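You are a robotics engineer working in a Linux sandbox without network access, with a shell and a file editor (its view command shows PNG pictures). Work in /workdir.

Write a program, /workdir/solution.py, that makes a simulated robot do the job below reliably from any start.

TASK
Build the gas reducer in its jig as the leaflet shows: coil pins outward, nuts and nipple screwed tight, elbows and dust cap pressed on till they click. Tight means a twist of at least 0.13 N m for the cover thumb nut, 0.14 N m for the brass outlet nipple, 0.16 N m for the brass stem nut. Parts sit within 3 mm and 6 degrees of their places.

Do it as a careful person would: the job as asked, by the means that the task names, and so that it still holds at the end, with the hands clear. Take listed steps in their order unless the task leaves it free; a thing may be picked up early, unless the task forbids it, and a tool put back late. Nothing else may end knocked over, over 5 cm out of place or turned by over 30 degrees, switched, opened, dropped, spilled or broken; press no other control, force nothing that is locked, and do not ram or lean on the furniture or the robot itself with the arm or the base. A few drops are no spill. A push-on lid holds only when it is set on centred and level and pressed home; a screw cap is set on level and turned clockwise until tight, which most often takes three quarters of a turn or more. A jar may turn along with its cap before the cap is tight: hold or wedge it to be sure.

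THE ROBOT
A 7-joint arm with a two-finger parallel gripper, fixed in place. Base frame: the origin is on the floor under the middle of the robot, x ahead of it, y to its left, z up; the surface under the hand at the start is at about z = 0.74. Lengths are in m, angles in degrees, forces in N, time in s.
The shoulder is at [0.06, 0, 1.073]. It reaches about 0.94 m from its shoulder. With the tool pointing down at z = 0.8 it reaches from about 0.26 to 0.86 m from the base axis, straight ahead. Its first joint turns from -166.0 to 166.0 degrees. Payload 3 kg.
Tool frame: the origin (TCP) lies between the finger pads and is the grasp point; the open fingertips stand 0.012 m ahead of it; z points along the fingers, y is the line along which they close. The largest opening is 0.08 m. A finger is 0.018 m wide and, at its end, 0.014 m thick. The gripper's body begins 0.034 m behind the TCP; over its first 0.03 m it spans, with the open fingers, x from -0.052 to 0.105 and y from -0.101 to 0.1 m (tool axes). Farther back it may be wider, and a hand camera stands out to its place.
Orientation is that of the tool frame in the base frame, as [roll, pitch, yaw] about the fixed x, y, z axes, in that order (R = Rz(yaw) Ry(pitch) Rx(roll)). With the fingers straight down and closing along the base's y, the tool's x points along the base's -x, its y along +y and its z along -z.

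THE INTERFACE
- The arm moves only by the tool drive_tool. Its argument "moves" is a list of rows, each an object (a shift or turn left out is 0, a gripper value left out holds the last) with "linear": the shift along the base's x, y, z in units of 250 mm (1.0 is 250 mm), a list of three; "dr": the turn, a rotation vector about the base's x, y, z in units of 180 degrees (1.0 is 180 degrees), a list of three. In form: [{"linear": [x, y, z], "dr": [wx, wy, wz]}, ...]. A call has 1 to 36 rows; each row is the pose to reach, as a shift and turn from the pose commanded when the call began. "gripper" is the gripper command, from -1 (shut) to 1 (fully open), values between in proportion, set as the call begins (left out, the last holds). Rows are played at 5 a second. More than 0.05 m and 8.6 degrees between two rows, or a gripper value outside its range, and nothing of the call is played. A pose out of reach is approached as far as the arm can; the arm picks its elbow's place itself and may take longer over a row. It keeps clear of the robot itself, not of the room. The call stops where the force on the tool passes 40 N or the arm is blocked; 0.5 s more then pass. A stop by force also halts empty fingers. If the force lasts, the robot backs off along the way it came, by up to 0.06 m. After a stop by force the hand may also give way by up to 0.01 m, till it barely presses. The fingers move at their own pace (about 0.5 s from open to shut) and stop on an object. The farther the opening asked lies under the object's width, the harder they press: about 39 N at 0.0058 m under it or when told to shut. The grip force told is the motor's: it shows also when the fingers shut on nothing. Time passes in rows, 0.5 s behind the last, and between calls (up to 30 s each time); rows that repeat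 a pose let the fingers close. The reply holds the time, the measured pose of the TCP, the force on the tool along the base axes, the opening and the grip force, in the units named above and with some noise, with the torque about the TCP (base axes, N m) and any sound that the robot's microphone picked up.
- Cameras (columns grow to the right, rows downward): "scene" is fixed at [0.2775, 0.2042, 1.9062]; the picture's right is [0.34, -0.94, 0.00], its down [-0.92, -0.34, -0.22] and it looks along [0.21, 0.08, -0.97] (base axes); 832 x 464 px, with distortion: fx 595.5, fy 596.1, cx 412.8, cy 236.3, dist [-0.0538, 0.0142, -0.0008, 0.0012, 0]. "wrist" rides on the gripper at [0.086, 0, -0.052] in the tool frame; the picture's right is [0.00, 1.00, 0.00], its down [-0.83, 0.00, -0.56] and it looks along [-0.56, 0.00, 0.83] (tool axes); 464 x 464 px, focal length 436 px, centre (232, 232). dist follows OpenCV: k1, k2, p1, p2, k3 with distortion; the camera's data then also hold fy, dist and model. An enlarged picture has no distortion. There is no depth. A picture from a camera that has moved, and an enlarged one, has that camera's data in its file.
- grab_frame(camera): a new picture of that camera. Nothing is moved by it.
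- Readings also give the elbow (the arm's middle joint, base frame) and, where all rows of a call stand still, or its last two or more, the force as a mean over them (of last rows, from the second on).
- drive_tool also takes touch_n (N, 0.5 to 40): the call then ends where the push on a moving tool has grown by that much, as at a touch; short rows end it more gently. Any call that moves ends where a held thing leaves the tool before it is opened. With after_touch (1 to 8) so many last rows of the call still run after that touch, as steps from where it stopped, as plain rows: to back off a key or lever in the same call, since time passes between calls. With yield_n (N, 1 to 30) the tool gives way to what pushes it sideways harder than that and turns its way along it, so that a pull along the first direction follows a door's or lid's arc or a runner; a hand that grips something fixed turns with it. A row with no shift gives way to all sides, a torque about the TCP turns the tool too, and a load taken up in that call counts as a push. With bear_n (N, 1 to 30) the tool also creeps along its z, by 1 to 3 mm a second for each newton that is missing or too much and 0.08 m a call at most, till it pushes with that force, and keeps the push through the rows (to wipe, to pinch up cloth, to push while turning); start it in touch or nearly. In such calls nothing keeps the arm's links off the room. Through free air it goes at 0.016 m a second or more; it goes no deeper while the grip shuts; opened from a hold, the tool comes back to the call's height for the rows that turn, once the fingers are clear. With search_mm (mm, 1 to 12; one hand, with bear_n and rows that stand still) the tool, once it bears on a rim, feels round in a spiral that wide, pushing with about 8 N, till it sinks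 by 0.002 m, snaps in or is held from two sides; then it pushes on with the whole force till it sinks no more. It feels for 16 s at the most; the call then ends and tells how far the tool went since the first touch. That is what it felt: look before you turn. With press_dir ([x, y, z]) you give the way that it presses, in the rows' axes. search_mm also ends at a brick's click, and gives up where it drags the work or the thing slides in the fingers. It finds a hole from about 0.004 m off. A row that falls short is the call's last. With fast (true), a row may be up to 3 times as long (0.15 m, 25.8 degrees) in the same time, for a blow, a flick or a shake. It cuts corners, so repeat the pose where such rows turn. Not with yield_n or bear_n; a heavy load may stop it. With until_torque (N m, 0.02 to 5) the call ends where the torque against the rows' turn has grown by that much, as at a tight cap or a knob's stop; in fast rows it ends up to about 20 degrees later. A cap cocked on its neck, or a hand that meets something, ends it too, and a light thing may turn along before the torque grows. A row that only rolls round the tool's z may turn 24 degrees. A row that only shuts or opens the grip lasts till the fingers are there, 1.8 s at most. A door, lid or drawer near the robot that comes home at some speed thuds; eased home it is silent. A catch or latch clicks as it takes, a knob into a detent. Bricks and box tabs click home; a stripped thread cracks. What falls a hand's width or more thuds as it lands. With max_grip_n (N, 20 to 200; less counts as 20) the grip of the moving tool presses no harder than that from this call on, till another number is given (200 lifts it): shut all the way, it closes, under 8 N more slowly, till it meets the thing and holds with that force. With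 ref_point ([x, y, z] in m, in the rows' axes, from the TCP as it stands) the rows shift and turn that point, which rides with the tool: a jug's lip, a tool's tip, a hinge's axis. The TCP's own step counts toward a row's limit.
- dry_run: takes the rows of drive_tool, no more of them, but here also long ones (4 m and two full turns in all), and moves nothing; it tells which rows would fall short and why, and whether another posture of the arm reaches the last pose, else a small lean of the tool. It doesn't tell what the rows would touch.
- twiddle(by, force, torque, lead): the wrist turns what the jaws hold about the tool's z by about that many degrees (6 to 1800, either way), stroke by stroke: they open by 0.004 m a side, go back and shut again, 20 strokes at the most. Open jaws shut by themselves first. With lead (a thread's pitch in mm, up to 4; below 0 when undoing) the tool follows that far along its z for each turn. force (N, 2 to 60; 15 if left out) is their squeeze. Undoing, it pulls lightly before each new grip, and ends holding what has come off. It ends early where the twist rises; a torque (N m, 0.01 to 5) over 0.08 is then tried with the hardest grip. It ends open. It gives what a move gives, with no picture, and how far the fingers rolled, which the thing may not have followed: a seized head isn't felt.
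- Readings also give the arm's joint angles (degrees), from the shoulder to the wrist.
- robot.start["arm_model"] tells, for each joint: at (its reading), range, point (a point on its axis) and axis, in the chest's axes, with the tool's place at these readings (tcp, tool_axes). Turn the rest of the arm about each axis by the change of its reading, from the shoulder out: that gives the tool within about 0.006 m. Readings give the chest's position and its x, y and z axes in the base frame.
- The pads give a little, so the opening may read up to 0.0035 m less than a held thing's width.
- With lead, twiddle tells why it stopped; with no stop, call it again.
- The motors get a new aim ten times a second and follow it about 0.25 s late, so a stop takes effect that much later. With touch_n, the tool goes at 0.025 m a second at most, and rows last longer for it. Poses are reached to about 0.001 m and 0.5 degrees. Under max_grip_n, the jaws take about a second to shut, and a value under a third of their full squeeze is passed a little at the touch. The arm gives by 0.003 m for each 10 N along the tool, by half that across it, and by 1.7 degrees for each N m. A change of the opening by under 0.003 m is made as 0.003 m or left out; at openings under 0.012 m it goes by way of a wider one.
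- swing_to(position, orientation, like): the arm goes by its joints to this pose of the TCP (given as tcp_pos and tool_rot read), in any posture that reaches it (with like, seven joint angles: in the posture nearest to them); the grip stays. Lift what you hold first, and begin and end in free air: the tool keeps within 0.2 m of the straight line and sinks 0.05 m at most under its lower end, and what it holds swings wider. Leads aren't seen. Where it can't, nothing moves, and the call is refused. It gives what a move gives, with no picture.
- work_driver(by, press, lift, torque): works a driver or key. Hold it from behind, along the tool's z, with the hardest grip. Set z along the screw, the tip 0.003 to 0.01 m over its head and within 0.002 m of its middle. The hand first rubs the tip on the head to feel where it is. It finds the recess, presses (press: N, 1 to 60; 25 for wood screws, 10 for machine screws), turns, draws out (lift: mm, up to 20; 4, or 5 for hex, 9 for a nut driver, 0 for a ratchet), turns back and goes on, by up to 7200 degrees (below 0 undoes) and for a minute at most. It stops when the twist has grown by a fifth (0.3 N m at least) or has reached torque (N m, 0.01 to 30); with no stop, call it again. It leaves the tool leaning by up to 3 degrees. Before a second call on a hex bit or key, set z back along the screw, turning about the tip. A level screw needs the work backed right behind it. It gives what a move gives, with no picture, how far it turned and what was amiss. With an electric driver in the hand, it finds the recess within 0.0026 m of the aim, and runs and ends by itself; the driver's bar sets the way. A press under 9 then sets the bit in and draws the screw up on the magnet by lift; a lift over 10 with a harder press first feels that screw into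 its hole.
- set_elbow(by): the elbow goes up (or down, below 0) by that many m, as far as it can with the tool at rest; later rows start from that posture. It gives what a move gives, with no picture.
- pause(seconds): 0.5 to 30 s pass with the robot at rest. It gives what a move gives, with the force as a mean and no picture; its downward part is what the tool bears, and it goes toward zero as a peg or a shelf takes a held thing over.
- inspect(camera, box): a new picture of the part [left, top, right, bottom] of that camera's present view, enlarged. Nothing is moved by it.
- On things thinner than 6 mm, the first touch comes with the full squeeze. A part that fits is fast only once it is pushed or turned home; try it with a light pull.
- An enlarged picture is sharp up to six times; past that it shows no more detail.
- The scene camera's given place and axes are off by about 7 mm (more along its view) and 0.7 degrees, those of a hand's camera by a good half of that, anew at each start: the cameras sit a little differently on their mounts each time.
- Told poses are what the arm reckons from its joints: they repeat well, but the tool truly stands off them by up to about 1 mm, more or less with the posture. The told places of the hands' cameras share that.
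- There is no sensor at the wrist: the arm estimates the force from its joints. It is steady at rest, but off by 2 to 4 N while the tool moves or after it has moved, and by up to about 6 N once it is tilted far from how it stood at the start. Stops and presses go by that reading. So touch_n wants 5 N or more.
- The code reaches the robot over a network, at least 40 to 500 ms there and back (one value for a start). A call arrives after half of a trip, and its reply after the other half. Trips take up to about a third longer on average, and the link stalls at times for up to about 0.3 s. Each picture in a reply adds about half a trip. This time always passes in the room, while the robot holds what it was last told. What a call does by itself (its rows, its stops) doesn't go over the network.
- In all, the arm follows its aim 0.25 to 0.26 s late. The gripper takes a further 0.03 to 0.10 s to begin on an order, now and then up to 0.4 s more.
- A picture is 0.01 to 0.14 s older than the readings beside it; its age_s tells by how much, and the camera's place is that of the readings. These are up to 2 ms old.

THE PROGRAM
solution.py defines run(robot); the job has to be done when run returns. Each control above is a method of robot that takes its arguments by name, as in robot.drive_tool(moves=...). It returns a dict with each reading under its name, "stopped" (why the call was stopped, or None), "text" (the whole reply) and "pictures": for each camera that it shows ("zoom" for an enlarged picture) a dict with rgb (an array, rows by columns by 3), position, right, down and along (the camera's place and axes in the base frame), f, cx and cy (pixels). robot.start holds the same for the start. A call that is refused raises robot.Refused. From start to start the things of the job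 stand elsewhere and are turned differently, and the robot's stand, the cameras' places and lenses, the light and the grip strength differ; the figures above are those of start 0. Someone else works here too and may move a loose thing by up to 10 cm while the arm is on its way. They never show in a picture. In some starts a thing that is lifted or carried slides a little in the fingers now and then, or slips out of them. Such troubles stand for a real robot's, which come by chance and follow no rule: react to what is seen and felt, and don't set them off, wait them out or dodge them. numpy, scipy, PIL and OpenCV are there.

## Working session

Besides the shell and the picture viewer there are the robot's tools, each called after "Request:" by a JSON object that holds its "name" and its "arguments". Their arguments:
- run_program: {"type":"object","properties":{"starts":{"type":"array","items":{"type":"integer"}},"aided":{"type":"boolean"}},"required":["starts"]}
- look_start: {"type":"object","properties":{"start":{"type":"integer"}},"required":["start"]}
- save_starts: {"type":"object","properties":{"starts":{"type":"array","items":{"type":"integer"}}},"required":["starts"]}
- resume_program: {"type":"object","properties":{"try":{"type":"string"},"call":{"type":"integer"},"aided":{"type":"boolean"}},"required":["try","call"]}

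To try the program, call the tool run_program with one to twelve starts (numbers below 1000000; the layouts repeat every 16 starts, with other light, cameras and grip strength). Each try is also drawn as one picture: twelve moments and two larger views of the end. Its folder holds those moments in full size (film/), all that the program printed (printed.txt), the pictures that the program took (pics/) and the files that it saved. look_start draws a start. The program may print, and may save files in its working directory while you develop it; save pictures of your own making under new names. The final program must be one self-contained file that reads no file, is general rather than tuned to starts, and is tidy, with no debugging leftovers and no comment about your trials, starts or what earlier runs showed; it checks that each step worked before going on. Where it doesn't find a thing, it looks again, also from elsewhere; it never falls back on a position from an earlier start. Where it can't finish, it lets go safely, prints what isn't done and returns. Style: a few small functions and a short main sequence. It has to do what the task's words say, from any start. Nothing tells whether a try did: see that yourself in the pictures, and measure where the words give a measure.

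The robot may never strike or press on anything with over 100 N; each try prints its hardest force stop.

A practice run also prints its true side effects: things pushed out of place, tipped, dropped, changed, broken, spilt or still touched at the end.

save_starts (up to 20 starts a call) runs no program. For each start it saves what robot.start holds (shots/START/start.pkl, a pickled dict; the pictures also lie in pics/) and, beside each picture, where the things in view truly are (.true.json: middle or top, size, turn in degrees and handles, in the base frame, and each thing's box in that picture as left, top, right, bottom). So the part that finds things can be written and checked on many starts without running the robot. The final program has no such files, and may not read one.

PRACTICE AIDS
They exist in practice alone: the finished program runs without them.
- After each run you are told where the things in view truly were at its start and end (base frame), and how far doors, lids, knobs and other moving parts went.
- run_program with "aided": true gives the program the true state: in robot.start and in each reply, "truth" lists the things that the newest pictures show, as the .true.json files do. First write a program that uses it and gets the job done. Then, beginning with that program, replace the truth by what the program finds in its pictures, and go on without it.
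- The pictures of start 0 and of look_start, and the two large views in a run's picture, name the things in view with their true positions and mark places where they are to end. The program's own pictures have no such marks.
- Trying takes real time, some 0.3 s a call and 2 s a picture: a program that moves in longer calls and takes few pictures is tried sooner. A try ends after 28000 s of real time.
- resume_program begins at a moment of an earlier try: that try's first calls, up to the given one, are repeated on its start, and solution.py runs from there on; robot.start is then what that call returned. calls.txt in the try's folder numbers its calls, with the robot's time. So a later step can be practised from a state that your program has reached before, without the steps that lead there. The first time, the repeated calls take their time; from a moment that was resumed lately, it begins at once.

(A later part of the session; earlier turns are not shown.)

```bash
cd /workdir && cat src/d_fitting.py src/e_arm.py src/f_bench.py
```

```text
# ---------------------------------------------------------------- fitting shapes to pictures

def grown(mask, by):
    """A mask grown by so many pixels, or shrunk if the number is negative."""
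    disc = cv2.getStructuringElement(cv2.MORPH_ELLIPSE, (2 * int(abs(by)) + 1,) * 2)
    return (cv2.dilate if by > 0 else cv2.erode)(mask.astype(np.uint8), disc) > 0


class View:
    """A picture with its camera. `told` is the camera's pose as reported, `pose` the corrected one."""

    def __init__(self, picture, correction=np.eye(4)):
        self.picture, self.correction, self.rgb, self.f = picture, correction, picture['rgb'], picture['f']
        self.centre = np.array([picture['cx'], picture['cy']]) - 0.5
        self.size = np.array(self.rgb.shape[1::-1])
        axes = np.stack([picture['right'], picture['down'], picture['along']], 1)
        self.told = shift(*1000 * np.array(picture['position']))
        self.told[:3, :3] = Rotation.from_matrix(axes).as_matrix()
        self.pose = self.told @ correction

    def scale(self, point):
        """Pixels to a millimetre at that point."""
        return self.f / apply(inv(self.pose), point)[2]

    def coarser(self, size):
        lens = {key: self.picture[key] * size / self.size[0] for key in ('f', 'cx', 'cy')}
        rgb = cv2.resize(self.rgb, (size, size), interpolation=cv2.INTER_AREA)
        return View({**self.picture, **lens, 'rgb': rgb}, self.correction)

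    @property
    def grid(self):
        return np.stack(np.meshgrid(*map(np.arange, self.size)), -1)

    def slopes(self):
        """How steeply the colour changes along the rows and the columns, in units of the grain."""
        smooth = cv2.GaussianBlur(np.log(self.rgb.astype(np.float32) + 12), (0, 0), 1.1)
        slopes = [cv2.Sobel(smooth, -1, 1 - k, k, scale=1 / 8) for k in (0, 1)]
        noise = max(0.004, 3 * float(np.median(norm(slopes[0], axis=2))))
        return [slope / noise for slope in slopes]

    def tint(self):
        """Red and blue against green at each pixel; shadows do not show in it."""
        log = np.log(cv2.GaussianBlur(self.rgb.astype(np.float32), (0, 0), 0.7) + 6)
        return log[..., ::2] - log[..., 1:2]

    def edginess(self):
        """For eight directions, how surely an edge runs across that direction at each pixel."""
        contrast = np.array([self.contrast(self.grid, way[:2]) for way in ring(1, 0, 16)[:8]], np.float32)
        return contrast ** 2 / (contrast ** 2 + 6)

    def pixels(self, points):
        """Projects points that are given in the camera's axes."""
        return self.centre + self.f * points[..., :2] / np.maximum(points[..., 2:], 1)

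    def project(self, points):
        return self.pixels(apply(inv(self.pose), points))

    def shows(self, pixels, border=3):
        return ((pixels > border) & (pixels < self.size - 1 - border)).all(-1)

    def cover(self, points, grow=0):
        """The mask of the pixels on which these surface points fall, grown by so many pixels."""
        mask, pixels = np.zeros(self.rgb.shape[:2], np.uint8), self.project(points)
        columns, rows = np.round(pixels[self.shows(pixels, -0.5)]).astype(int).T
        mask[rows, columns] = 1
        return grown(grown(mask, grow + 1), -1)

    def on_plane(self, pixels, point, normal):
        """The points that these pixels look at on the plane through a point."""
        flat = (np.asarray(pixels, float) - self.centre) / self.f
        rays = flat @ self.pose[:3, :2].T + self.pose[:3, 2]
        return self.pose[:3, 3] + rays * ((point - self.pose[:3, 3]) @ normal / (rays @ normal))[..., None]

    def on_level(self, pixels, z):
        return self.on_plane(pixels, z * UP, UP)

    def facing(self, point):
        """A frame at a point, with its z along the line of sight and its x along the picture's rows."""
        frame, sight = shift(*point), unit(point - self.pose[:3, 3])
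        across = unit(np.cross(self.pose[:3, 1], sight))
        frame[:3, :3] = np.stack([across, np.cross(sight, across), sight], 1)
        return frame

    def contrast(self, pixels, normals):
        """How steeply the colour changes at these pixels along these normals."""
        grid = pixels.astype(np.float32)
        dx, dy = (cv2.remap(s, grid[..., 0], grid[..., 1], cv2.INTER_LINEAR) for s in self.slopes)
        across = norm(dx * normals[..., :1] + dy * normals[..., 1:], axis=-1)
        aside = norm(dx * normals[..., 1:] - dy * normals[..., :1], axis=-1)
        return np.maximum(across - aside, 0)

    def outline(self, points, tangents):
        """Pixels and unit normals of edge points that are given in the camera's axes."""
        pixels = self.pixels(points)
        way = unit(self.pixels(points + 0.1 * tangents) - pixels)
        return pixels, way[..., ::-1] * (1, -1)

    def visible(self, shape, seen):
        """The edge points and tangents of a shape that show when it has the pose `seen` in the camera's axes."""
        eye = inv(seen)[:3, 3]
        points, tangents = shape.edges(eye)
        keep = self.shows(self.pixels(apply(seen, points)))
        if keep.any():
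            keep[keep] = ~shape.hides(points[keep], eye)
        return points[keep], tangents[keep]


def distinct(places):
    """The index of one place out of each square of a grid, so that edges that fall together count once."""
    return np.unique(np.round(places) @ (1, 1000), return_index=True)[1]


def edge_marks(view, shape, seen, reach):
    """For each visible edge point: its pixel, its normal, and the picture's edges within reach along that."""
    points, tangents = view.visible(shape, seen)
    if len(points) < 8:
        return None
    pixels, normals = view.outline(apply(seen, points), tangents @ seen[:3, :3].T)
    scale = view.f / apply(seen, points)[:, 2].mean()
    span = int(np.ceil(max(3.0, reach * scale)))
    steps = np.arange(-span, span + 1)
    line = pixels[:, None] + steps[:, None] * normals[:, None]
    profile = sum(view.contrast(line + side * normals[:, None, ::-1] * (1, -1), normals[:, None])
                  for side in (-1.5, 0, 1.5)) / 3
    before, here, after = profile[:, :-2], profile[:, 1:-1], profile[:, 2:]
    peak = (here > before) & (here >= after) & (here > 0.7)
    offsets = steps[1:-1] + peak * 0.5 * (after - before) / np.maximum(2 * here - before - after, 1e-6)
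    return points, pixels, normals, offsets, peak * here ** 2 / (here ** 2 + 4), scale


def fit(sights, spread, widths=(1.0, 0.6, 0.35, 0.2, 0.12)):
    """Finds the numbers x that lay shapes on their pictures; returns them and the share of edges that match.

    A sight is (view, shape, seen), with seen(x) the shape's pose in the camera's axes. `spread` is how far each
    number is expected to lie from zero, and `widths` how far the edges may be off in each round.
    """
    x, prior = np.zeros(len(spread)), np.diag(1 / np.square(spread))
    for width in widths:
        terms = []
        for view, shape, seen in sights:
            marks = edge_marks(view, shape, seen(x), 2.5 * width)
            if marks:
                points, pixels, normals, offsets, weights, scale = marks
                moved = [view.pixels(apply(seen(x + d), points)) - pixels for d in 0.01 * np.eye(len(x))]
                slope = np.einsum('kni,ni->nk', moved, normals) / 0.01
                terms.append((slope, offsets, weights, max(0.7, width * scale), distinct(pixels / scale)))
        if not terms:
            return x, 0.0
        step = np.zeros(len(x))
        for _ in range(8):
            matrix, vector, matched = prior.copy(), -prior @ x, []
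            for slope, offsets, weights, blur, once in terms:
                pull = weights * np.exp(-0.5 * ((offsets - (slope @ step)[:, None]) / blur) ** 2)
                matched.append(pull.max(1)[once])
                pull /= (pull.sum(1, keepdims=True) + 0.15) * (2 * blur) ** 2
                matrix += slope.T @ (slope * pull.sum(1, keepdims=True))
                vector += slope.T @ (pull * offsets).sum(1)
            step = np.linalg.solve(matrix, vector)
        x = x + step
    return x, float(np.concatenate(matched).mean())


def slide(maps, layers, pixels, reach):
    """The mean of the maps under these pixels, for every shift of them within reach."""
    padded = np.pad(maps, ((0, 0), (reach, reach), (reach, reach)))
    windows = np.lib.stride_tricks.sliding_window_view(padded, (2 * reach + 1,) * 2, (1, 2))
    columns, rows = np.round(pixels).astype(int).T
    return windows[layers, rows, columns].mean(0)


def scan(view, shape, poses, middle, reach, others=Shape(), normal=UP, worth=None):
    """Slides a shape in a plane from each of these poses over the picture; returns where they match, the best first.

    Poses that look quite different are ranked by `worth`, a function of their outline's pixels and its match.
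    """
    found = []
    for pose in poses:
        seen, centre = inv(view.pose) @ pose, apply(pose, middle)
        points, tangents = view.visible(shape + others.plain().at(inv(pose)), seen)
        if len(points) > 20:
            pixels, normals = view.outline(apply(seen, points), tangents @ seen[:3, :3].T)
            once = distinct(pixels) if worth else slice(None)
            span = int(reach * view.scale(centre)) + 1
            score = slide(view.edginess, np.round(heading(normals[once].T) / 22.5).astype(int) % 8, pixels[once], span)
            step = np.array(np.unravel_index(score.argmax(), score.shape))[::-1] - span
            moved = view.on_plane(view.project(centre) + step, centre, normal) - centre
            found.append((worth(pixels + step, score.max()) if worth else score.max(), shift(*moved) @ pose))
    return [pose for _, pose in sorted(found, key=lambda pair: -pair[0])]


def measure(view, shape, pose, frame, spread, others=Shape()):
    """Fits a shape near its pose; `spread` holds for shifts along and turns about the axes of the frame."""
    scene, camera = shape + others.plain().at(inv(pose)), inv(view.pose)
    widths = [w for w in (2.5, 1.6, 1.0, 0.6, 0.35, 0.2, 0.12) if w <= max(spread[:3])]
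    x, match = fit([(view, scene, lambda x: camera @ frame @ nudge(x) @ inv(frame) @ pose)], spread, widths)
    return frame @ nudge(x) @ inv(frame) @ pose, match


# ---------------------------------------------------------------- the arm

SHOULDER = np.array([60.0, 0.0, 1073.0])
TWIST = -45
STEP = 8.4


def azimuth(pose):
    return heading(pose[:3, 3] - SHOULDER)


def twist(tool):
    """About where the wrist's last joint stands for this tool pose."""
    return azimuth(tool) - leaning(tool)[0]


def polar(radius, bearing, z=0.0):
    """A point given by its distance and direction from the arm's first axis."""
    return apply(shift(*SHOULDER[:2]) @ turn(z=bearing), (radius, 0, z))


def strain(tool):
    """How awkward a tool pose is for the arm with its elbow up: under 1 is easy, 10 or more out of the question."""
    tip, point = tool[:3, 3], tool[:3, 2]
    ahead = out = unit((tip - SHOULDER) * (1, 1, 0))
    for _ in range(4):
        wrist = tip - 207 * point - 88 * out - SHOULDER
        reach, ahead = norm(wrist), unit(wrist * (1, 1, 0))
        bend = np.arccos(np.clip((reach ** 2 + 392.8 ** 2 - 326.6 ** 2) / (2 * 392.8 * reach), -1, 1))
        slope = np.arcsin(wrist[2] / reach) - bend - np.radians(12.1)
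        forearm = ahead * np.cos(slope) + (0, 0, np.sin(slope))
        level = unit(np.cross(point, (-ahead[1], ahead[0], 0)))
        out = unit(forearm - (forearm @ point) * point)
        out *= np.sign(out @ level + 0.2)
    roll, flex = angle(out, level), angle(forearm, point) * np.sign(out @ forearm)
    spin = np.degrees(np.arctan2(out @ tool[:3, 1], -out @ tool[:3, 0]))
    shares = [(reach - 660) / 45, (300 - reach) / 90, -flex / 30, (flex - 100) / 50, (roll - 20) / 85,
              (35 - flex) * roll / 1200, (abs(wrap(spin - TWIST)) - 75) / 78]
    return 10 * sum(max(share, 0) ** 4 for share in shares)


class Arm:
    """The robot in this program's units. `pose` is the tool's measured pose and `aim` the commanded one."""

    def __init__(self, robot):
        self.robot, self.correction, self.clicks = robot, np.eye(4), 0
        self.read(robot.start)
        self.mount = inv(self.pose) @ self.view().told

    def read(self, reply):
        self.pose = shift(*1000 * np.array(reply['tcp_pos']))
        self.pose[:3, :3] = Rotation.from_euler('xyz', reply['tool_rot'], degrees=True).as_matrix()
        self.aim, self.gap, self.joints = self.pose, 1000 * reply['finger_gap'], reply['joint angles']
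        self.holding = reply['gripper_force'] > 10 and self.gap > 3
        self.clicks += 'snap' in reply['text']
        self.stopped = reply.get('stopped') or 'out of reach' * ('out of reach' in reply['text'])
        if 'left the tool' in self.stopped:
            raise Trouble('the part slipped out of the fingers')

    def rows(self, poses):
        return [{'linear': ((pose - self.aim)[:3, 3] / 250).tolist(), 'dr': (turn_of(pose @ inv(self.aim)) / 180).tolist()}
                for pose in poses]

    def drive(self, poses, gap=None, **options):
        """Plays poses as rows, in as many calls as it takes."""
        if gap is not None:
            options['gripper'] = float(np.clip(gap / 40 - 1, -1, 1))
        for start in range(0, len(poses), 20):
            some = poses[start:start + 20]
            self.read(self.robot.drive_tool(moves=self.rows(some), **options))
            if self.stopped:
                break
            off = self.pose @ inv(some[-1])
            if norm((self.pose - some[-1])[:3, 3]) < 3 and 'bear_n' not in options:
                self.aim = shift(*0.25 * (self.pose - some[-1])[:3, 3]) @ some[-1]
                self.aim[:3, :3] = turn(*0.25 * turn_of(off))[:3, :3] @ some[-1][:3, :3]

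    def path(self, stops, stride=45):
        """Poses a row apart from the aim through these stops, around the robot; the wrist turns as its joint allows."""
        def numbers(pose):
            return np.array([norm((pose[:3, 3] - SHOULDER)[:2]), azimuth(pose), pose[2, 3], *leaning(pose)])

        poses, a = [], numbers(self.aim)
        wrist = self.joints[6] + wrap(twist(self.aim) - self.joints[6])
        for stop in stops:
            step = numbers(stop) - a
            step[3] = wrap(step[3])
            if abs(step[3]) > 10 and abs(over := wrist + step[1] - step[3] - TWIST) > 180:
                step[3] += 360 * np.sign(over)
            length = norm([step[0], np.radians(step[1]) * (a[0] + max(step[0], 0)), step[2]])
            count = int(max(length / stride, np.abs(step[3:]).sum() / STEP)) + 1
            poses += [shift(*polar(*p[:3])) @ downward(*p[3:]) for p in np.linspace(a, a + step, count + 1)[1:]]
            wrist, a = wrist + step[1] - step[3], a + step
        return poses

    def go(self, *stops, rest=2, gap=None):
        poses = self.path(stops)
        self.drive(poses + poses[-1:] * rest, gap)
        if self.stopped:
            raise Trouble(f'the arm was stopped: {self.stopped}')

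    def feel(self, goal):
        """Goes to the goal or till something is touched; returns how far it stayed short."""
        self.drive(self.path([goal], 2.5), touch_n=8)
        return norm((self.pose - goal)[:3, 3])

    def grip(self, gap):
        self.drive([self.aim] * 2, gap)
        if self.stopped:
            self.drive([self.aim] * 2, gap)

    def reaches(self, stops):
        poses = self.path(stops)
        poses = poses[::-1][::len(poses) // 30 + 1][::-1]
        return 'every row is in reach' in self.robot.dry_run(moves=self.rows(poses))['text']

    def relax(self, drift=30):
        """Brings the wrist back when it has flipped over, and the elbow up when it has drifted that far to the side."""
        if abs(self.joints[4]) > 100:
            self.drive(self.path([raised(self.aim, 150)]))
            bearing = float(azimuth(self.aim))
            self.read(self.robot.swing_to(position=(polar(420, bearing, 1060) / 1000).tolist(),
                                          orientation=[180, 0, wrap(bearing + 180)], like=[bearing, -20, 0, 140, 0, 50, 0]))
        elif max(abs(self.joints[2]), abs(self.joints[4])) > drift:
            self.read(self.robot.set_elbow(by=0.2))

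    def aiming(self, point, yaw, pitch, distance):
        """The tool pose from which the camera sees a point that far away, just over the fingers."""
        tool = downward(yaw, pitch)
        return shift(*point - apply(tool @ self.mount, (0, -0.093 * distance, distance))) @ tool

    def view(self, centre=None, radius=0.0):
        """A picture from the wrist camera, enlarged around a point if one is given."""
        if centre is None:
            return View(self.robot.grab_frame(camera='wrist')['pictures']['wrist'], self.correction)
        x, y, depth = apply(inv(self.pose @ self.mount @ self.correction), centre)
        half = np.clip(436 * radius / depth, 40, 232)
        u, v = np.clip(232 + 436 * np.array([x, y]) / depth, half, 464 - half)
        reply = self.robot.inspect(camera='wrist', box=[float(n) for n in (u - half, v - half, u + half, v + half)])
        return View(reply['pictures']['zoom'], self.correction)


# ---------------------------------------------------------------- what is where, and how the hand gets there

PITCHES = (0, 12, -12, 24, -24, 30, 36, -36, 44, 50)


@dataclass(eq=False)
class Thing:
    """One part at its pose."""
    part: Part
    pose: np.ndarray
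    match: float = 1.0
    fitted: bool = False
    held: np.ndarray = None

    def shape(self):
        return self.part.shape.at(self.pose)

    def points(self):
        return apply(self.pose, self.part.points)

    def middle(self):
        return apply(self.pose, self.part.middle)


class Relief:
    """The height of whatever stands on each square millimetre of the bench."""

    def __init__(self, level, heights):
        self.level, self.heights = level, heights

    @staticmethod
    def cells(points):
        return tuple(np.clip(np.round(points[:, :2]).astype(int) + 1200, 0, 2399).T)

    def plus(self, points):
        heights = self.heights.copy()
        for offset in ring(1.2, 0, 6):
            np.maximum.at(heights, self.cells(points + offset), points[:, 2].astype(np.float32))
        return Relief(self.level, heights)

    def clearance(self, pose, points):
        points = apply(pose, points)
        return float((points[:, 2] - self.heights[self.cells(points)]).min())

    def under(self, view, pixel):
        """The point that a pixel looks at."""
        points = np.array([view.on_level(pixel, z) for z in np.arange(self.level + 110, self.level - 2, -2)])
        return points[np.argmax(points[:, 2] <= self.heights[self.cells(points)])]


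@dataclass(order=True)
class Carry:
    """A way to move a thing: the tool's pose for taking it, its pose and width in the fingers, and where it goes."""
    effort: float
    tool: np.ndarray = field(compare=False)
    held: np.ndarray = field(compare=False)
    width: float = field(compare=False)
    target: np.ndarray = field(compare=False)
    unchecked: np.ndarray = field(compare=False, default=None)

    def end(self):
        return self.target @ inv(self.held)


def opening(width):
    return int(min(width + 7, 80))


def grasps(thing):
    """The ways to pinch a thing: (effort, tool, the variant of its pose, width, point between the pads)."""
    part = thing.part
    for pose, (rank, (width, point, line)), side in itertools.product(part.variants(thing.pose), enumerate(part.pinches), (1, -1)):
        line, point = side * pose[:3, :3] @ line, apply(pose, point)
        if abs(line[2]) < 0.14:
            level = shift(*point) @ downward(heading(line) - 90, 0, np.degrees(np.arcsin(line[2])))
            for pitch in PITCHES:
                yield 2 * rank + abs(pitch) / 10 + 10 * abs(line[2]), level @ turn(y=pitch) @ shift(z=-3), pose, width, point


def lifted(tool, hand, relief, margin=1):
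    """The tool's pose, raised as far as it takes for these points of the hand to be clear of everything."""
    return raised(tool, max(0, margin - relief.clearance(tool, hand)))


def on_pads(point):
    return abs(point[0]) < 8 and point[2] < 11.9


def carries(thing, targets, relief, lean):
    """The ways to bring a thing to one of the targets with the tool leaning at most so much there, the best first."""
    queue, here, targets = [], relief.plus(thing.points()), np.reshape(targets, (-1, 4, 4))
    margin = 1 if thing.part.height > 3 else -0.7
    for effort, tool, pose, width, point in grasps(thing):
        ends = targets @ inv(pose) @ tool
        leans = np.degrees(np.arccos(np.clip(-ends[:, 2, 2], -1, 1)))
        if not (leans < lean).any() or (more := strain(tool)) > 10:
            continue
        tool = lifted(tool, hand_points(opening(width)), here, margin)
        if on_pads(point := apply(inv(tool), point)):
            efforts = effort + more + leans / 10 + abs(wrap(heading(ends[:, :3, 1].T) - heading(tool[:3, 1]))) / 200
            queue += [Carry(efforts[i], tool, inv(tool) @ pose, width, targets[i], point) for i in np.flatnonzero(leans < lean)]
    heapq.heapify(queue)
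    while queue:
        way = heapq.heappop(queue)
        if way.unchecked is None:
            yield way
        elif (more := strain(way.end())) < 10:
            slip = inv(way.end()) @ lifted(way.end(), hand_points(opening(way.width), way.width), relief, margin)
            tool, point = way.tool @ slip, apply(inv(slip), way.unchecked)
            if on_pads(point) and here.clearance(tool, hand_points(opening(way.width))) > margin - 0.5:
                effort = way.effort + more + norm(point - (0, 0, 3)) / 4
                heapq.heappush(queue, Carry(effort, tool, inv(slip) @ way.held, way.width, way.target))


def route(arm, goal, relief, load=NOTHING):
    """Stops that lead to the goal: straight up, across, and straight down. A wrist that has to spin does so upright."""
    def upright(pose):
        out = (pose[:3, 3] - SHOULDER) * (1, 1, 0)
        return shift(*pose[:3, 3] - unit(out) * max(0, norm(out) - 750)) @ downward(leaning(pose)[0])

    spins = abs(wrap(twist(goal) - twist(arm.aim))) > 30
    stops = [arm.aim, upright(arm.aim), upright(goal), goal] if spins else [arm.aim, goal]
    points = np.vstack([hand_points(80)[::3], load])
    top = max(pose[2, 3] - min(relief.clearance(pose, points) - 25, apply(pose, points)[:, 2].min() - relief.level - 45)
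              for pose in arm.path(stops, 15))
    return [raised(stop, max(0, top - stop[2, 3])) for stop in stops] + [goal]
```

```bash
cd /workdir && cat src/g_seeing.py
```

```text
# ---------------------------------------------------------------- finding things

CELL = 4
CHART = (600, 600)
RESTING = (1, 1, 0.02, 0.01, 0.01, 4)
SPOTS = [polar(radius, bearing) for radius, step in ((390, 32), (690, 21)) for bearing in range(-130, 140, step)]
OTHER_SPOTS = [polar(radius, bearing) for radius, step in ((300, 30), (540, 20), (840, 16)) for bearing in range(-120, 130, step)]


def chart_cells(points):
    """Where points lie on a chart, which is a coarse map of the bench."""
    return tuple(np.moveaxis(np.clip((points[..., :2] + 1200) // CELL, 0, 599).astype(int), -1, 0))


def chart_point(cell):
    return np.append((np.array(cell) + 0.5) * CELL - 1200, 0)


def overview(point):
    """A tool pose, high over everything, from which the camera looks down on a point of the bench."""
    out, radii = (point - SHOULDER)[:2], (250, 390, 660, 890)
    place = polar(np.interp(norm(out), radii, (330, 420, 580, 640)), heading(out), 1060)
    return shift(*place) @ downward(heading(out), np.interp(norm(out), radii, (35, 30, 15, 5)))


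def patches(mask, least):
    """The connected patches of a mask that have at least so many pixels, the largest first."""
    _, labels, stats, _ = cv2.connectedComponentsWithStats(mask.astype(np.uint8))
    return [labels == i for i in np.argsort(-stats[:, 4]) if i and stats[i, 4] >= least]


def best_rectangle(bare, length, width, open_side=False):
    """The pose of the rectangle on a chart that is least bare inside and most bare around; its +y side may be open."""
    found, (x, y) = [], (np.indices((131, 131)) - 65) * CELL
    for yaw in range(0, 360 if open_side else 180, 2):
        u, v, _ = np.moveaxis(apply(turn(z=-yaw), np.stack([x, y, 0 * x], -1)), -1, 0)
        beyond = np.maximum(abs(u) - length / 2, abs(v) - width / 2)
        inside, rim = (beyond < 0) & (beyond > -25), (beyond >= 0) & (beyond < 12) & ((v < 0) | (not open_side))
        score = cv2.filter2D(np.float32(bare), -1, rim / rim.sum() - inside / inside.sum())
        found.append((score.max(), yaw, chart_point(np.unravel_index(score.argmax(), CHART))))
    _, yaw, middle = max(found, key=lambda triple: triple[0])
    return shift(*middle) @ turn(z=yaw)


def overlay(view, patch, thing, reach):
    """Slides a thing level to where it best fills a patch of the picture; returns how well, and the thing there."""
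    scale = view.scale(thing.middle())
    mask = view.cover(apply(thing.pose, thing.part.shape.skin(round(min(0.9 / scale, 1.2), 1) + 0.1)))
    padded = np.pad(np.float32(patch), span := int(reach * scale) + 1)
    inside, around = (cv2.matchTemplate(padded, np.float32(m), cv2.TM_CCORR) for m in (mask, grown(mask, 5 * scale) & ~mask))
    score = inside / (mask.sum() + around + 1)
    step = np.array(cv2.minMaxLoc(score)[3]) - span
    moved = view.on_level(view.project(thing.middle()) + step, thing.middle()[2]) - thing.middle()
    return float(score.max()), Thing(thing.part, shift(*moved) @ thing.pose)


def coloured(tints, colour, least=-9.0):
    """Which of these tints a part of this colour may show; they must have at least so much of its depth."""
    off, way = tints - GREY, np.subtract(colour, GREY)
    depth = np.clip(off @ way / (way @ way + 1e-9), 0.6, 2.2)
    return (norm(off - depth[..., None] * way, axis=-1) < 0.17 + 0.15 * norm(way)) & (off @ way >= least * way @ way)


def guesses(view, patch, green, level):
    """Things that would make about this patch in the picture, each with how well it fills it, the best first."""
    pixel, radius = cv2.minEnclosingCircle(np.float32(view.grid[patch]))
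    radius /= view.scale(view.on_level(pixel, level))
    found = []
    for part in PARTS:
        possible = coloured(view.tint[patch] - green, part.colour).mean() > 0.25 and part.radius > 0.45 * radius
        for rest in part.rests if possible else ():
            if norm(apply(rest, part.points)[:, :2], axis=1).max() > 1.8 * radius:
                continue
            at = view.on_level(pixel, level + apply(rest, part.middle)[2])
            period = part.period if abs(rest[2, 2]) > 0.99 else 360
            for sector in range(0, period, 90):
                yaws = range(sector, min(period, sector + 90), 6 if part.radius > 25 else 15)
                things = [Thing(part, shift(*at[:2], level) @ turn(z=yaw) @ rest) for yaw in yaws]
                found.append(max((overlay(view, patch, thing, 0.6 * radius) for thing in things), key=lambda pair: pair[0]))
    return sorted(found, key=lambda pair: -pair[0])


def right_way_round(view, things, others):
    """Of the ways round in which a boxy part has one of these outlines, the one that explains the most edges."""
    def worth(pixels, match):
        return match ** 2 * len(pixels)

    def lowest(pose, points):
        return apply(pose, points)[:, 2].min()

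    def showing(pose):
        points, _ = view.visible(part.shape + others.plain().at(inv(pose)), inv(view.pose) @ pose)
        return distinct(view.project(apply(pose, points)) / view.scale(pose[:3, 3]))

    part, poses = things[0].part, []
    body = part.shape.solids[0][0].skin(3)
    for thing, twin in itertools.product(things, part.twins):
        pose = raised(thing.pose @ twin, lowest(thing.pose, body) - lowest(thing.pose @ twin, body))
        poses += [pose] if lowest(pose, part.points) > lowest(thing.pose, part.points) - 2 else []
    fits = [Thing(part, *measure(view, part.shape, pose, shift(*apply(pose, part.middle)), RESTING, others))
            for pose in scan(view.coarser(160), part.shape, poses, part.middle, 6, others, worth=worth)[:6]]
    return max(things[:1] + fits, key=lambda fit: worth(showing(fit.pose), fit.match) * (1.1 if fit is things[0] else 1))


def settle(view, thing, reach, others):
    """Fits a thing that rests within reach of its pose to the picture; returns it with the share of edges that match."""
    part, centre = thing.part, shift(*thing.middle())
    poses = [centre @ turn(z=a) @ inv(centre) @ thing.pose for a in (0, -3, 3, -6, 6)] + part.lookalikes(thing.pose)
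    fits = [measure(view, part.shape, pose, shift(*apply(pose, part.middle)), RESTING, others)
            for pose in scan(view.coarser(160), part.shape, poses, part.middle, reach, others)[:2]]
    return Thing(part, *max(fits, key=lambda pair: pair[1], default=(thing.pose, 0.0)))


def propped(view, thing, others):
    """A thing that matches poorly as it is may lean on something; returns the better of the two fits."""
    part, centre, points = thing.part, shift(*thing.middle()), thing.points()
    tips = [centre @ turn(*way) @ inv(centre) for way in ring(13, 0, 8)]
    poses = [raised(tip, points[:, 2].min() - apply(tip, points)[:, 2].min()) @ thing.pose for tip in tips]
    fits = [measure(view, part.shape, pose, shift(*apply(pose, part.middle)), (1, 1, 0.7, 5, 5, 5), others)
            for pose in scan(view.coarser(160), part.shape, poses, part.middle, 6, others)[:3]]
    return Thing(part, *max(fits + [(thing.pose, thing.match)], key=lambda pair: pair[1] + 0.1 * (pair[0] is thing.pose)))


def refit(view, thing, others):
    """Fits a thing that should be at its pose to the picture; another pose near by has to match clearly better."""
    part, frame = thing.part, view.facing(thing.middle())
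    poses = [frame @ shift(z=deeper) @ turn(x=tipped) @ inv(frame) @ thing.pose for deeper in (0, -4, 4, -8, 8) for tipped in (0, -8, 8)]
    poses += part.lookalikes(thing.pose) if part.period < 360 else []
    starts = scan(view.coarser(200), part.shape, poses, part.middle, 10, others, frame[:3, 2])
    fits = [measure(view, part.shape, thing.pose, frame, (1, 1, 0.05, 1, 1, 1), others)]
    fits += [measure(view, part.shape, pose, frame, (1, 1, 1, 3, 2, 2), others) for pose in starts[:2]]
    return Thing(part, *max(fits, key=lambda pair: pair[1] + 0.07 * (pair is fits[0])))


def tumbled(view, part, ground, green):
    """Fits a part that lies any way round on or over a point to the picture: tries many poses and varies the best."""
    def worth(pixels, match):
        """A match counts for more the more pixels of the part's colour lie within its outline."""
        hull = cv2.fillConvexPoly(np.zeros(own.shape, np.uint8), cv2.convexHull(np.int32(np.round(pixels))), 1)
        return match ** 1.5 * (hull & own).sum()

    def best(poses, reach):
        return scan(small, part.shape, poses, part.middle, reach, worth=worth)

    def varied(pose, by):
        spin = turn(z=DICE.choice([0, 0, 180, DICE.uniform(0, 360)]))
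        pose = pose @ shift(*part.middle) @ turn(*DICE.normal(0, by, 3)) @ spin @ shift(*-part.middle)
        return shift(*DICE.normal(0, by) * view.facing(ground)[:3, 2]) @ pose

    small, ways = view.coarser(112), [np.eye(4)] + part.lying
    own = coloured(small.tint - green, part.colour, 0.6) & (norm(small.tint - green - WOOD, axis=2) > 0.08)
    stencil = View({**small.picture, 'rgb': np.dstack([100 + 10 * own] * 3)})
    small.edginess = (small.edginess * grown(own, 1) + stencil.edginess) / 2
    turns = [turn(*DICE.normal(0, DICE.choice([10, 30, 60]), 2)) @ turn(z=yaw) @ ways[DICE.integers(len(ways))]
             for yaw in DICE.uniform(0, 360, 1500)]
    turns = [way for way in turns if way[2, 2] > min(0, min(rest[2, 2] for rest in ways) - 0.5)]
    middles = [view.on_level(view.project(ground), ground[2] + z) for z in DICE.uniform(-15, 25 + part.radius / 2, len(turns))]
    poses = best([shift(*middle) @ way @ shift(*-part.middle) for middle, way in zip(middles, turns)], 0.7 * part.radius + 4)[:16]
    for by in (8, 5, 3):
        poses = [kept for pose in poses for kept in best([pose] + [varied(pose, by) for _ in range(15)], 5)[:1]]
    things = [Thing(part, *measure(view, part.shape, pose, view.facing(apply(pose, part.middle)), (2, 2, 12, 10, 10, 10)))
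              for pose in best(poses, 1)[:8]]
    things = [thing for thing in things if own[small.cover(thing.points())].sum() > 0.4 * small.cover(thing.points()).sum()]
    things.sort(key=lambda thing: -worth(small.project(thing.points()), thing.match))
    return right_way_round(view, things[:2], Shape()) if things else Thing(part, np.eye(4), 0.0)


def in_depth(thing, own, other):
    """One picture leaves open how far away a thing is; this fits it to that one and to another from the side."""
    part, sight = thing.part, own.facing(thing.middle())[:3, 2]
    poses = [shift(*deeper * sight) @ pose for deeper in range(-30, 31, 2) for pose in [thing.pose] + part.lookalikes(thing.pose)]
    centre = (scan(other.coarser(160), part.shape, poses, part.middle, 1) + [thing.pose])[0] @ shift(*part.middle)
    x, match = fit([(v, part.shape, lambda x, v=v: inv(v.pose) @ centre @ nudge(x) @ shift(*-part.middle)) for v in (own, other)],
                   (2, 2, 2, 6, 6, 6))
    return Thing(part, centre @ nudge(x) @ shift(*-part.middle), match)


def changes(view, before, region, size):
    """Pixels in a region around which a picture has edges that an earlier one from the same place has not."""
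    fresh = (view.edginess - [cv2.dilate(layer, np.ones((5, 5))) for layer in before.edginess]).max(0)
    score = cv2.GaussianBlur(np.float32((fresh > 0.4) & region), (0, 0), 0.8 * size) * size
    for _ in range(3):
        _, most, _, pixel = cv2.minMaxLoc(score)
        if most > 0.2:
            yield pixel
        cv2.circle(score, pixel, int(2 * size), 0, -1)


class Bench:
    """What is known about the bench: its top, the fixtures, the parts, and other things that are in the way."""

    def __init__(self, arm):
        self.arm, self.level, self.green = arm, 740.0, np.array([-0.25, -0.16])
        self.bare, self.clutter = np.zeros(CHART, bool), np.ones(CHART, bool)
        self.fixtures, self.portraits, self.things = {}, {}, []

    def top(self):
        """The chart of the whole top: the hull of what was seen bare."""
        chart, cells = np.zeros(CHART, np.uint8), cv2.findNonZero(np.uint8(grown(grown(self.bare, -3), 3)))
        return (chart if cells is None else cv2.fillConvexPoly(chart, cv2.convexHull(cells), 1)) > 0

    def shapes(self, without=None):
        return join([shape.at(pose) for shape, pose in self.fixtures.items()]
                    + [thing.shape() for thing in self.things if thing is not without])

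    def hiding(self, without=None):
        return self.shapes(without) + fingers(self.arm.gap).at(self.arm.pose)

    def relief(self, without=None):
        ground = np.kron(np.float32(self.level + 40 * (self.clutter & grown(self.top(), -1))), np.ones((CELL, CELL), np.float32))
        return Relief(self.level, ground).plus(self.shapes(without).skin(1.2))

    def look_from(self, tool):
        """Brings the open hand to this pose, or as near to it as is safe and in reach."""
        arm, relief = self.arm, self.relief()
        for drift in (55, 0):
            try:
                arm.relax(drift)
                return arm.go(*route(arm, lifted(tool, hand_points(80), relief, 10), relief), gap=80)
            except Trouble:
                if arm.stopped != 'out of reach':
                    raise

    def busy(self, view):
        """The pixels that do not have the top's colour."""
        return norm(view.tint - self.green, axis=2) > 0.15

    def strange(self, view):
        """The pixels on the top that show something other than the top itself and the known things."""
        ground = view.on_level(view.grid, self.level)
        scale = view.scale(view.on_level(view.centre, self.level))
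        known = view.cover(self.shapes().skin(1.2), 2.5 * scale + 1) | view.cover(LEAFLET.at(self.fixtures[LEAFLET]).skin(1.2), 10 * scale)
        return self.busy(view) & grown(self.top(), -2)[chart_cells(ground)] & ~known

    def chart(self, view):
        greenish = view.tint[(view.tint < (-0.1, -0.02)).all(2)]
        if len(greenish) > 30000:
            self.green = np.median(greenish, axis=0)
        self.bare[chart_cells(view.on_level(view.grid[grown(~self.busy(view), -2)], self.level))] = True
        return view

    def sweep(self, spots):
        """Goes over those spots that lie on or near the top, always to the nearest, and yields a picture of each."""
        spots = [(spot, overview(spot)) for spot in spots]
        while True:
            near = grown(self.top(), 20)
            choice = [i for i, (spot, _) in enumerate(spots) if near[chart_cells(spot)] or not near.any()]
            if not choice:
                return
            self.look_from(spots.pop(min(choice, key=lambda i: norm((spots[i][1] - self.arm.pose)[:3, 3])))[1])
            yield self.chart(self.arm.view())

    def locate(self, shape, outline, turns, views):
        """The pose of a fixture whose base plate has about this outline on the chart."""
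        plate = shape.solids[0][0]
        middle = (plate.low + plate.high) / 2
        view = min(views, key=lambda v: norm(v.project(raised(outline, self.level)[:3, 3]) - v.centre))
        poses = [raised(outline, self.level) @ turn(z=a + b) @ shift(*-middle[:2]) for a in turns for b in (-3, 0, 3)]
        pose = scan(view, shape, poses, middle, 15)[0]
        return measure(view, shape, pose, pose, (2, 2, 0.05, 0.01, 0.01, 2))

    def view_jig(self, yaw, pitch):
        """A picture of the whole jig."""
        self.look_from(self.arm.aiming(apply(self.fixtures[JIG], (0, -20, 40)), yaw, pitch, 270))
        return self.arm.view()

    def calibrate(self):
        """Fits the jig's pose and the camera's true place on the hand to pictures of the jig from all sides."""
        arm, jig = self.arm, self.fixtures[JIG]
        views = [self.view_jig(azimuth(jig) + yaw, pitch) for yaw, pitch in ((0, 30), (-75, 0), (45, 0), (165, 0))]
        sights = [(v, JIG, lambda x, v=v: inv(v.told @ nudge(x[6:])) @ jig @ nudge(x)) for v in views]
        x, match = fit(sights, (5, 5, 5, 0.2, 0.2, 2, 3, 3, 4, 0.4, 0.4, 0.4), (5, 4, 3, 2, 1.4, 1, 0.6, 0.4, 0.3))
        if match < 0.3:
            raise Trouble('the jig does not look as it should')
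        self.fixtures[JIG], arm.correction = jig @ nudge(x), nudge(x[6:])
        self.level = self.fixtures[JIG][2, 3]

    def track(self, *riding):
        """Measures the casting anew, as it has some play in the jig, and returns the picture.

        The fitted things and these go along with it.
        """
        jig = self.fixtures[JIG]
        view = self.view_jig(azimuth(jig) + 30, 25)
        others = join(thing.shape() for thing in self.things) + fingers(80).at(self.arm.pose)
        pose, match = measure(view, CASTING, jig, jig, (1.6, 1.6, 0.02, 0.01, 0.01, 1), others.around(jig[:3, 3], 300))
        if match > 0.2:
            self.fixtures[JIG] = pose
            for thing in self.things:
                if thing.fitted or thing in riding:
                    thing.pose = pose @ inv(jig) @ thing.pose
        return view

    def recognise(self, centre, radius):
        """The part that lies about this point, from an enlarged picture; None if nothing there is one."""
        view = self.arm.view(centre, radius + 9)
        small, others = view.coarser(112), self.hiding().around(centre, radius + 150)
        strange = self.strange(small)
        patch = strange & (norm(small.grid - small.project(centre), axis=2) < (radius + 3) * small.scale(centre))
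        found = guesses(small, patch, self.green, self.level) if patch.sum() > 20 else []
        things = [settle(view, guess, 6, others) for fill, guess in found[:12] if fill > max(0.3, found[0][0] - 0.35)]
        for thing in things:
            thing.match *= overlay(small, strange, thing, 0)[0] ** 0.5
        if not (things := sorted((thing for thing in things if thing.match > 0.1), key=lambda thing: -thing.match)):
            return None
        best = right_way_round(view, [thing for thing in things[:3] if thing.part is things[0].part], others)
        if best.match < 0.35 and others.around(best.middle(), best.part.radius + 3).solids:
            best = propped(view, best, others)
        if best.match < 0.22:
            return None
        if best.part is GASKET and best.pose[2, 3] > self.level + 6:
            poses = [shift(*best.pose[:2, 3], self.level) @ turn(z=a) for a in range(0, 180, 3)]
            self.fixtures[GASKET_REST] = scan(small, GASKET_REST, poses, np.zeros(3), 60)[0]
        return best

    def take_stock(self, view):
        """Forgets the things that have gone from this picture, makes out the new ones, and charts what else is there."""
        open_view = ~view.cover(fingers(self.arm.gap).at(self.arm.pose).skin(0.3), 4)
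        whole, bare = grown(np.pad(open_view, 1), -4)[1:-1, 1:-1], open_view & ~grown(self.busy(view), 3)
        self.things = [thing for thing in self.things if thing.fitted or not
                       (bare & (mask := view.cover(thing.points()))).sum() > 0.4 * mask.sum() + 20]
        strange, tried = self.strange(view) & open_view, np.zeros_like(bare)
        while found := patches(grown(strange & ~tried, 1), 90):
            pixel, radius = cv2.minEnclosingCircle(np.float32(view.grid[found[0]]))
            centre, before = view.on_level(pixel, self.level + 8), (strange & found[0]).sum()
            radius /= view.scale(centre)
            if 6 < radius < 110 and whole[found[0]].all() and (thing := self.recognise(centre, radius)):
                self.things.append(thing)
                strange &= self.strange(view)
                if thing.part.radius > 60:
                    self.portraits[thing] = view
            if (strange & found[0]).sum() > 0.8 * before:
                tried |= found[0]
        cells = chart_cells(view.on_level(view.grid, self.level))
        for mask in [open_view] + patches(strange, 90):
            self.clutter[cells[0][mask], cells[1][mask]] = mask is not open_view

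    def inspect(self, thing):
        """Where a thing in the fingers or in a fixture is, measured against the fixtures that show beside it."""
        middle, reach = thing.middle(), thing.part.radius + 12
        view, others = self.arm.view(middle, reach), self.hiding(thing).around(middle, 200)
        fixed = (CASTING.at(self.fixtures[JIG]) + RACK.at(self.fixtures[RACK])).around(middle, reach + 10)
        drift, match = measure(view, fixed, np.eye(4), view.facing(middle), (1, 1, 0.05, 0.01, 0.01, 0.01), others + thing.shape())
        view = View(view.picture, inv(view.told) @ inv(drift) @ view.pose) if match > 0.25 else view
        seen = refit(view, thing, others)
        return right_way_round(view, [seen], others) if thing.held is None else seen

    def check_rack(self):
        """Measures the rack anew, as it is light and may have been shifted."""
        self.look_from(overview(self.fixtures[RACK][:3, 3]))
        self.portraits[RACK] = self.arm.view()
        pose, match = self.locate(RACK, raised(self.fixtures[RACK], -self.level), [0], [self.portraits[RACK]])
        if match > 0.3:
            self.fixtures[RACK] = pose

    def loose(self, part):
        return [thing for thing in self.things if thing.part is part and not thing.fitted]

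    def forget(self, thing):
        """Forgets where a thing is; the gasket's rest goes with the gasket, as the two are made out together."""
        self.things.remove(thing)
        if thing.part is GASKET and GASKET_REST in self.fixtures:
            self.clutter[chart_cells(GASKET_REST.at(self.fixtures.pop(GASKET_REST)).skin(1.2))] = True

    def second_look(self, thing, first):
        """Fits a thing to the picture in which it was found and to a nearer one from the side."""
        arm, part, sight = self.arm, thing.part, first.facing(thing.middle())
        tools = [arm.aiming(thing.middle(), azimuth(sight) + yaw, pitch, 170 + part.radius)
                 for yaw in range(-60, 121, 30) for pitch in (0, 12, 24, 34)]
        self.look_from(min(tools, key=lambda tool: strain(tool) + abs(angle((tool @ arm.mount)[:3, 2], sight[:3, 2]) - 20)))
        second = arm.view(thing.middle(), part.radius + 15)
        anew = tumbled(second, part, thing.middle() - 12 * UP, self.green)
        best = max(in_depth(thing, first, second), in_depth(anew, second, first), key=lambda thing: thing.match)
        return right_way_round(second, [best], Shape())

    def hiding_places(self, part):
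        """Goes to where a fallen part may be, and yields each point: new things on old ones, odd things on the top."""
        relief = self.relief()
        hosts = {shape: shape.at(pose) for shape, pose in self.fixtures.items()}
        hosts |= {thing: thing.shape() for thing in self.things if not thing.fitted}
        for host, before in self.portraits.items():
            if host in hosts:
                self.look_from(before.told @ inv(self.arm.mount))
                view, skin = self.arm.view(), hosts[host].skin(1.2)
                size = part.radius * view.scale(skin.mean(0))
                for pixel in changes(view, before, view.cover(skin, size + 3), size):
                    yield relief.under(view, pixel)
                if host is RACK and part in PEGS:
                    yield (self.fixtures[RACK] @ PEGS[part])[:3, 3]
        for point in self.doubtful()[:4]:
            self.look_from(overview(point))
            yield point + self.level * UP

    def plausible(self, thing):
        """Whether a thing matches well, is no known one, and neither floats nor lies inside something."""
        points = thing.points()
        return (thing.match > (0.45 if thing.part in PEGS else 0.28) and self.shapes().contains(points, -2).mean() < 0.35
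                and points[:, 2].min() > self.level - 5 and self.relief().clearance(np.eye(4), points) < 6
                and all(norm(other.middle() - thing.middle()) > 10 for other in self.things if other.part is thing.part))

    def rummage(self, part):
        """Looks for a part that lies any way round, on a fixture or against something."""
        found = [(tumbled(zoom := self.arm.view(point, 1.5 * part.radius + 8), part, point, self.green), zoom)
                 for point in self.hiding_places(part)]
        for thing, zoom in sorted(found, key=lambda pair: -pair[0].match)[:4]:
            if thing.match > 0.26 and self.plausible(thing := self.second_look(thing, zoom)):
                self.things.append(thing)
                self.look_from(overview(thing.middle()))
                return self.take_stock(self.arm.view())

    def doubtful(self):
        """The places in reach where there is something that has not been made out."""
        middles = [chart_point(np.argwhere(patch).mean(0)) for patch in patches(self.clutter & grown(self.top(), -2), 8)]
        return [point for point in middles if norm((point - SHOULDER)[:2]) < 920]

    def search(self, part, count=1, near=()):
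        """Looks for parts of a kind till so many are known: at these places, on the fixtures, then all over the bench."""
        def look(spots):
            views = self.sweep(spots)
            while len(self.loose(part)) < count and (view := next(views, None)):
                self.take_stock(view)

        look(near)
        look(self.doubtful())
        if len(self.loose(part)) < count:
            self.rummage(part)
        for spots in (lambda: SPOTS, self.doubtful, lambda: OTHER_SPOTS, self.doubtful):
            look(spots())
        return self.loose(part)

    def find_fixtures(self, views):
        """Finds the leaflet, the jig and the rack in these pictures, and learns how the camera sits."""
        def find_leaflet():
            self.fixtures[LEAFLET] = raised(best_rectangle(self.bare, 426, 100, True), self.level) @ shift(y=-52)

        find_leaflet()
        self.fixtures[JIG], _ = self.locate(JIG, best_rectangle(self.bare, 249, 221), (0, 90, 180, 270), views)
        self.calibrate()
        self.bare[:] = False
        views = [self.chart(View(view.picture, self.arm.correction)) for view in views]
        find_leaflet()
        bare = self.bare.copy()
        bare[chart_cells(JIG.at(self.fixtures[JIG]).skin(1.2))] = True
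        self.fixtures[RACK], match = self.locate(RACK, best_rectangle(bare, 220, 110), (0, 180), views)
        if match < 0.3:
            raise Trouble('the rack does not look as it should')

    def survey(self):
        """Finds the fixtures and takes stock of the parts."""
        views = [self.chart(self.arm.view())]
        for spots in (SPOTS, OTHER_SPOTS, SPOTS):
            views = list(self.sweep(spots)) + views
            try:
                self.find_fixtures(views)
                break
            except Trouble as trouble:
                print(f'Looking again, since {trouble}.')
        else:
            raise Trouble('the jig and the rack are not to be found')
        self.things += [Thing(part, self.fixtures[RACK] @ peg) for part, peg in PEGS.items()]
        for view in self.sweep(SPOTS):
            self.take_stock(view)
        self.check_rack()
        self.portraits[JIG] = self.track()
```

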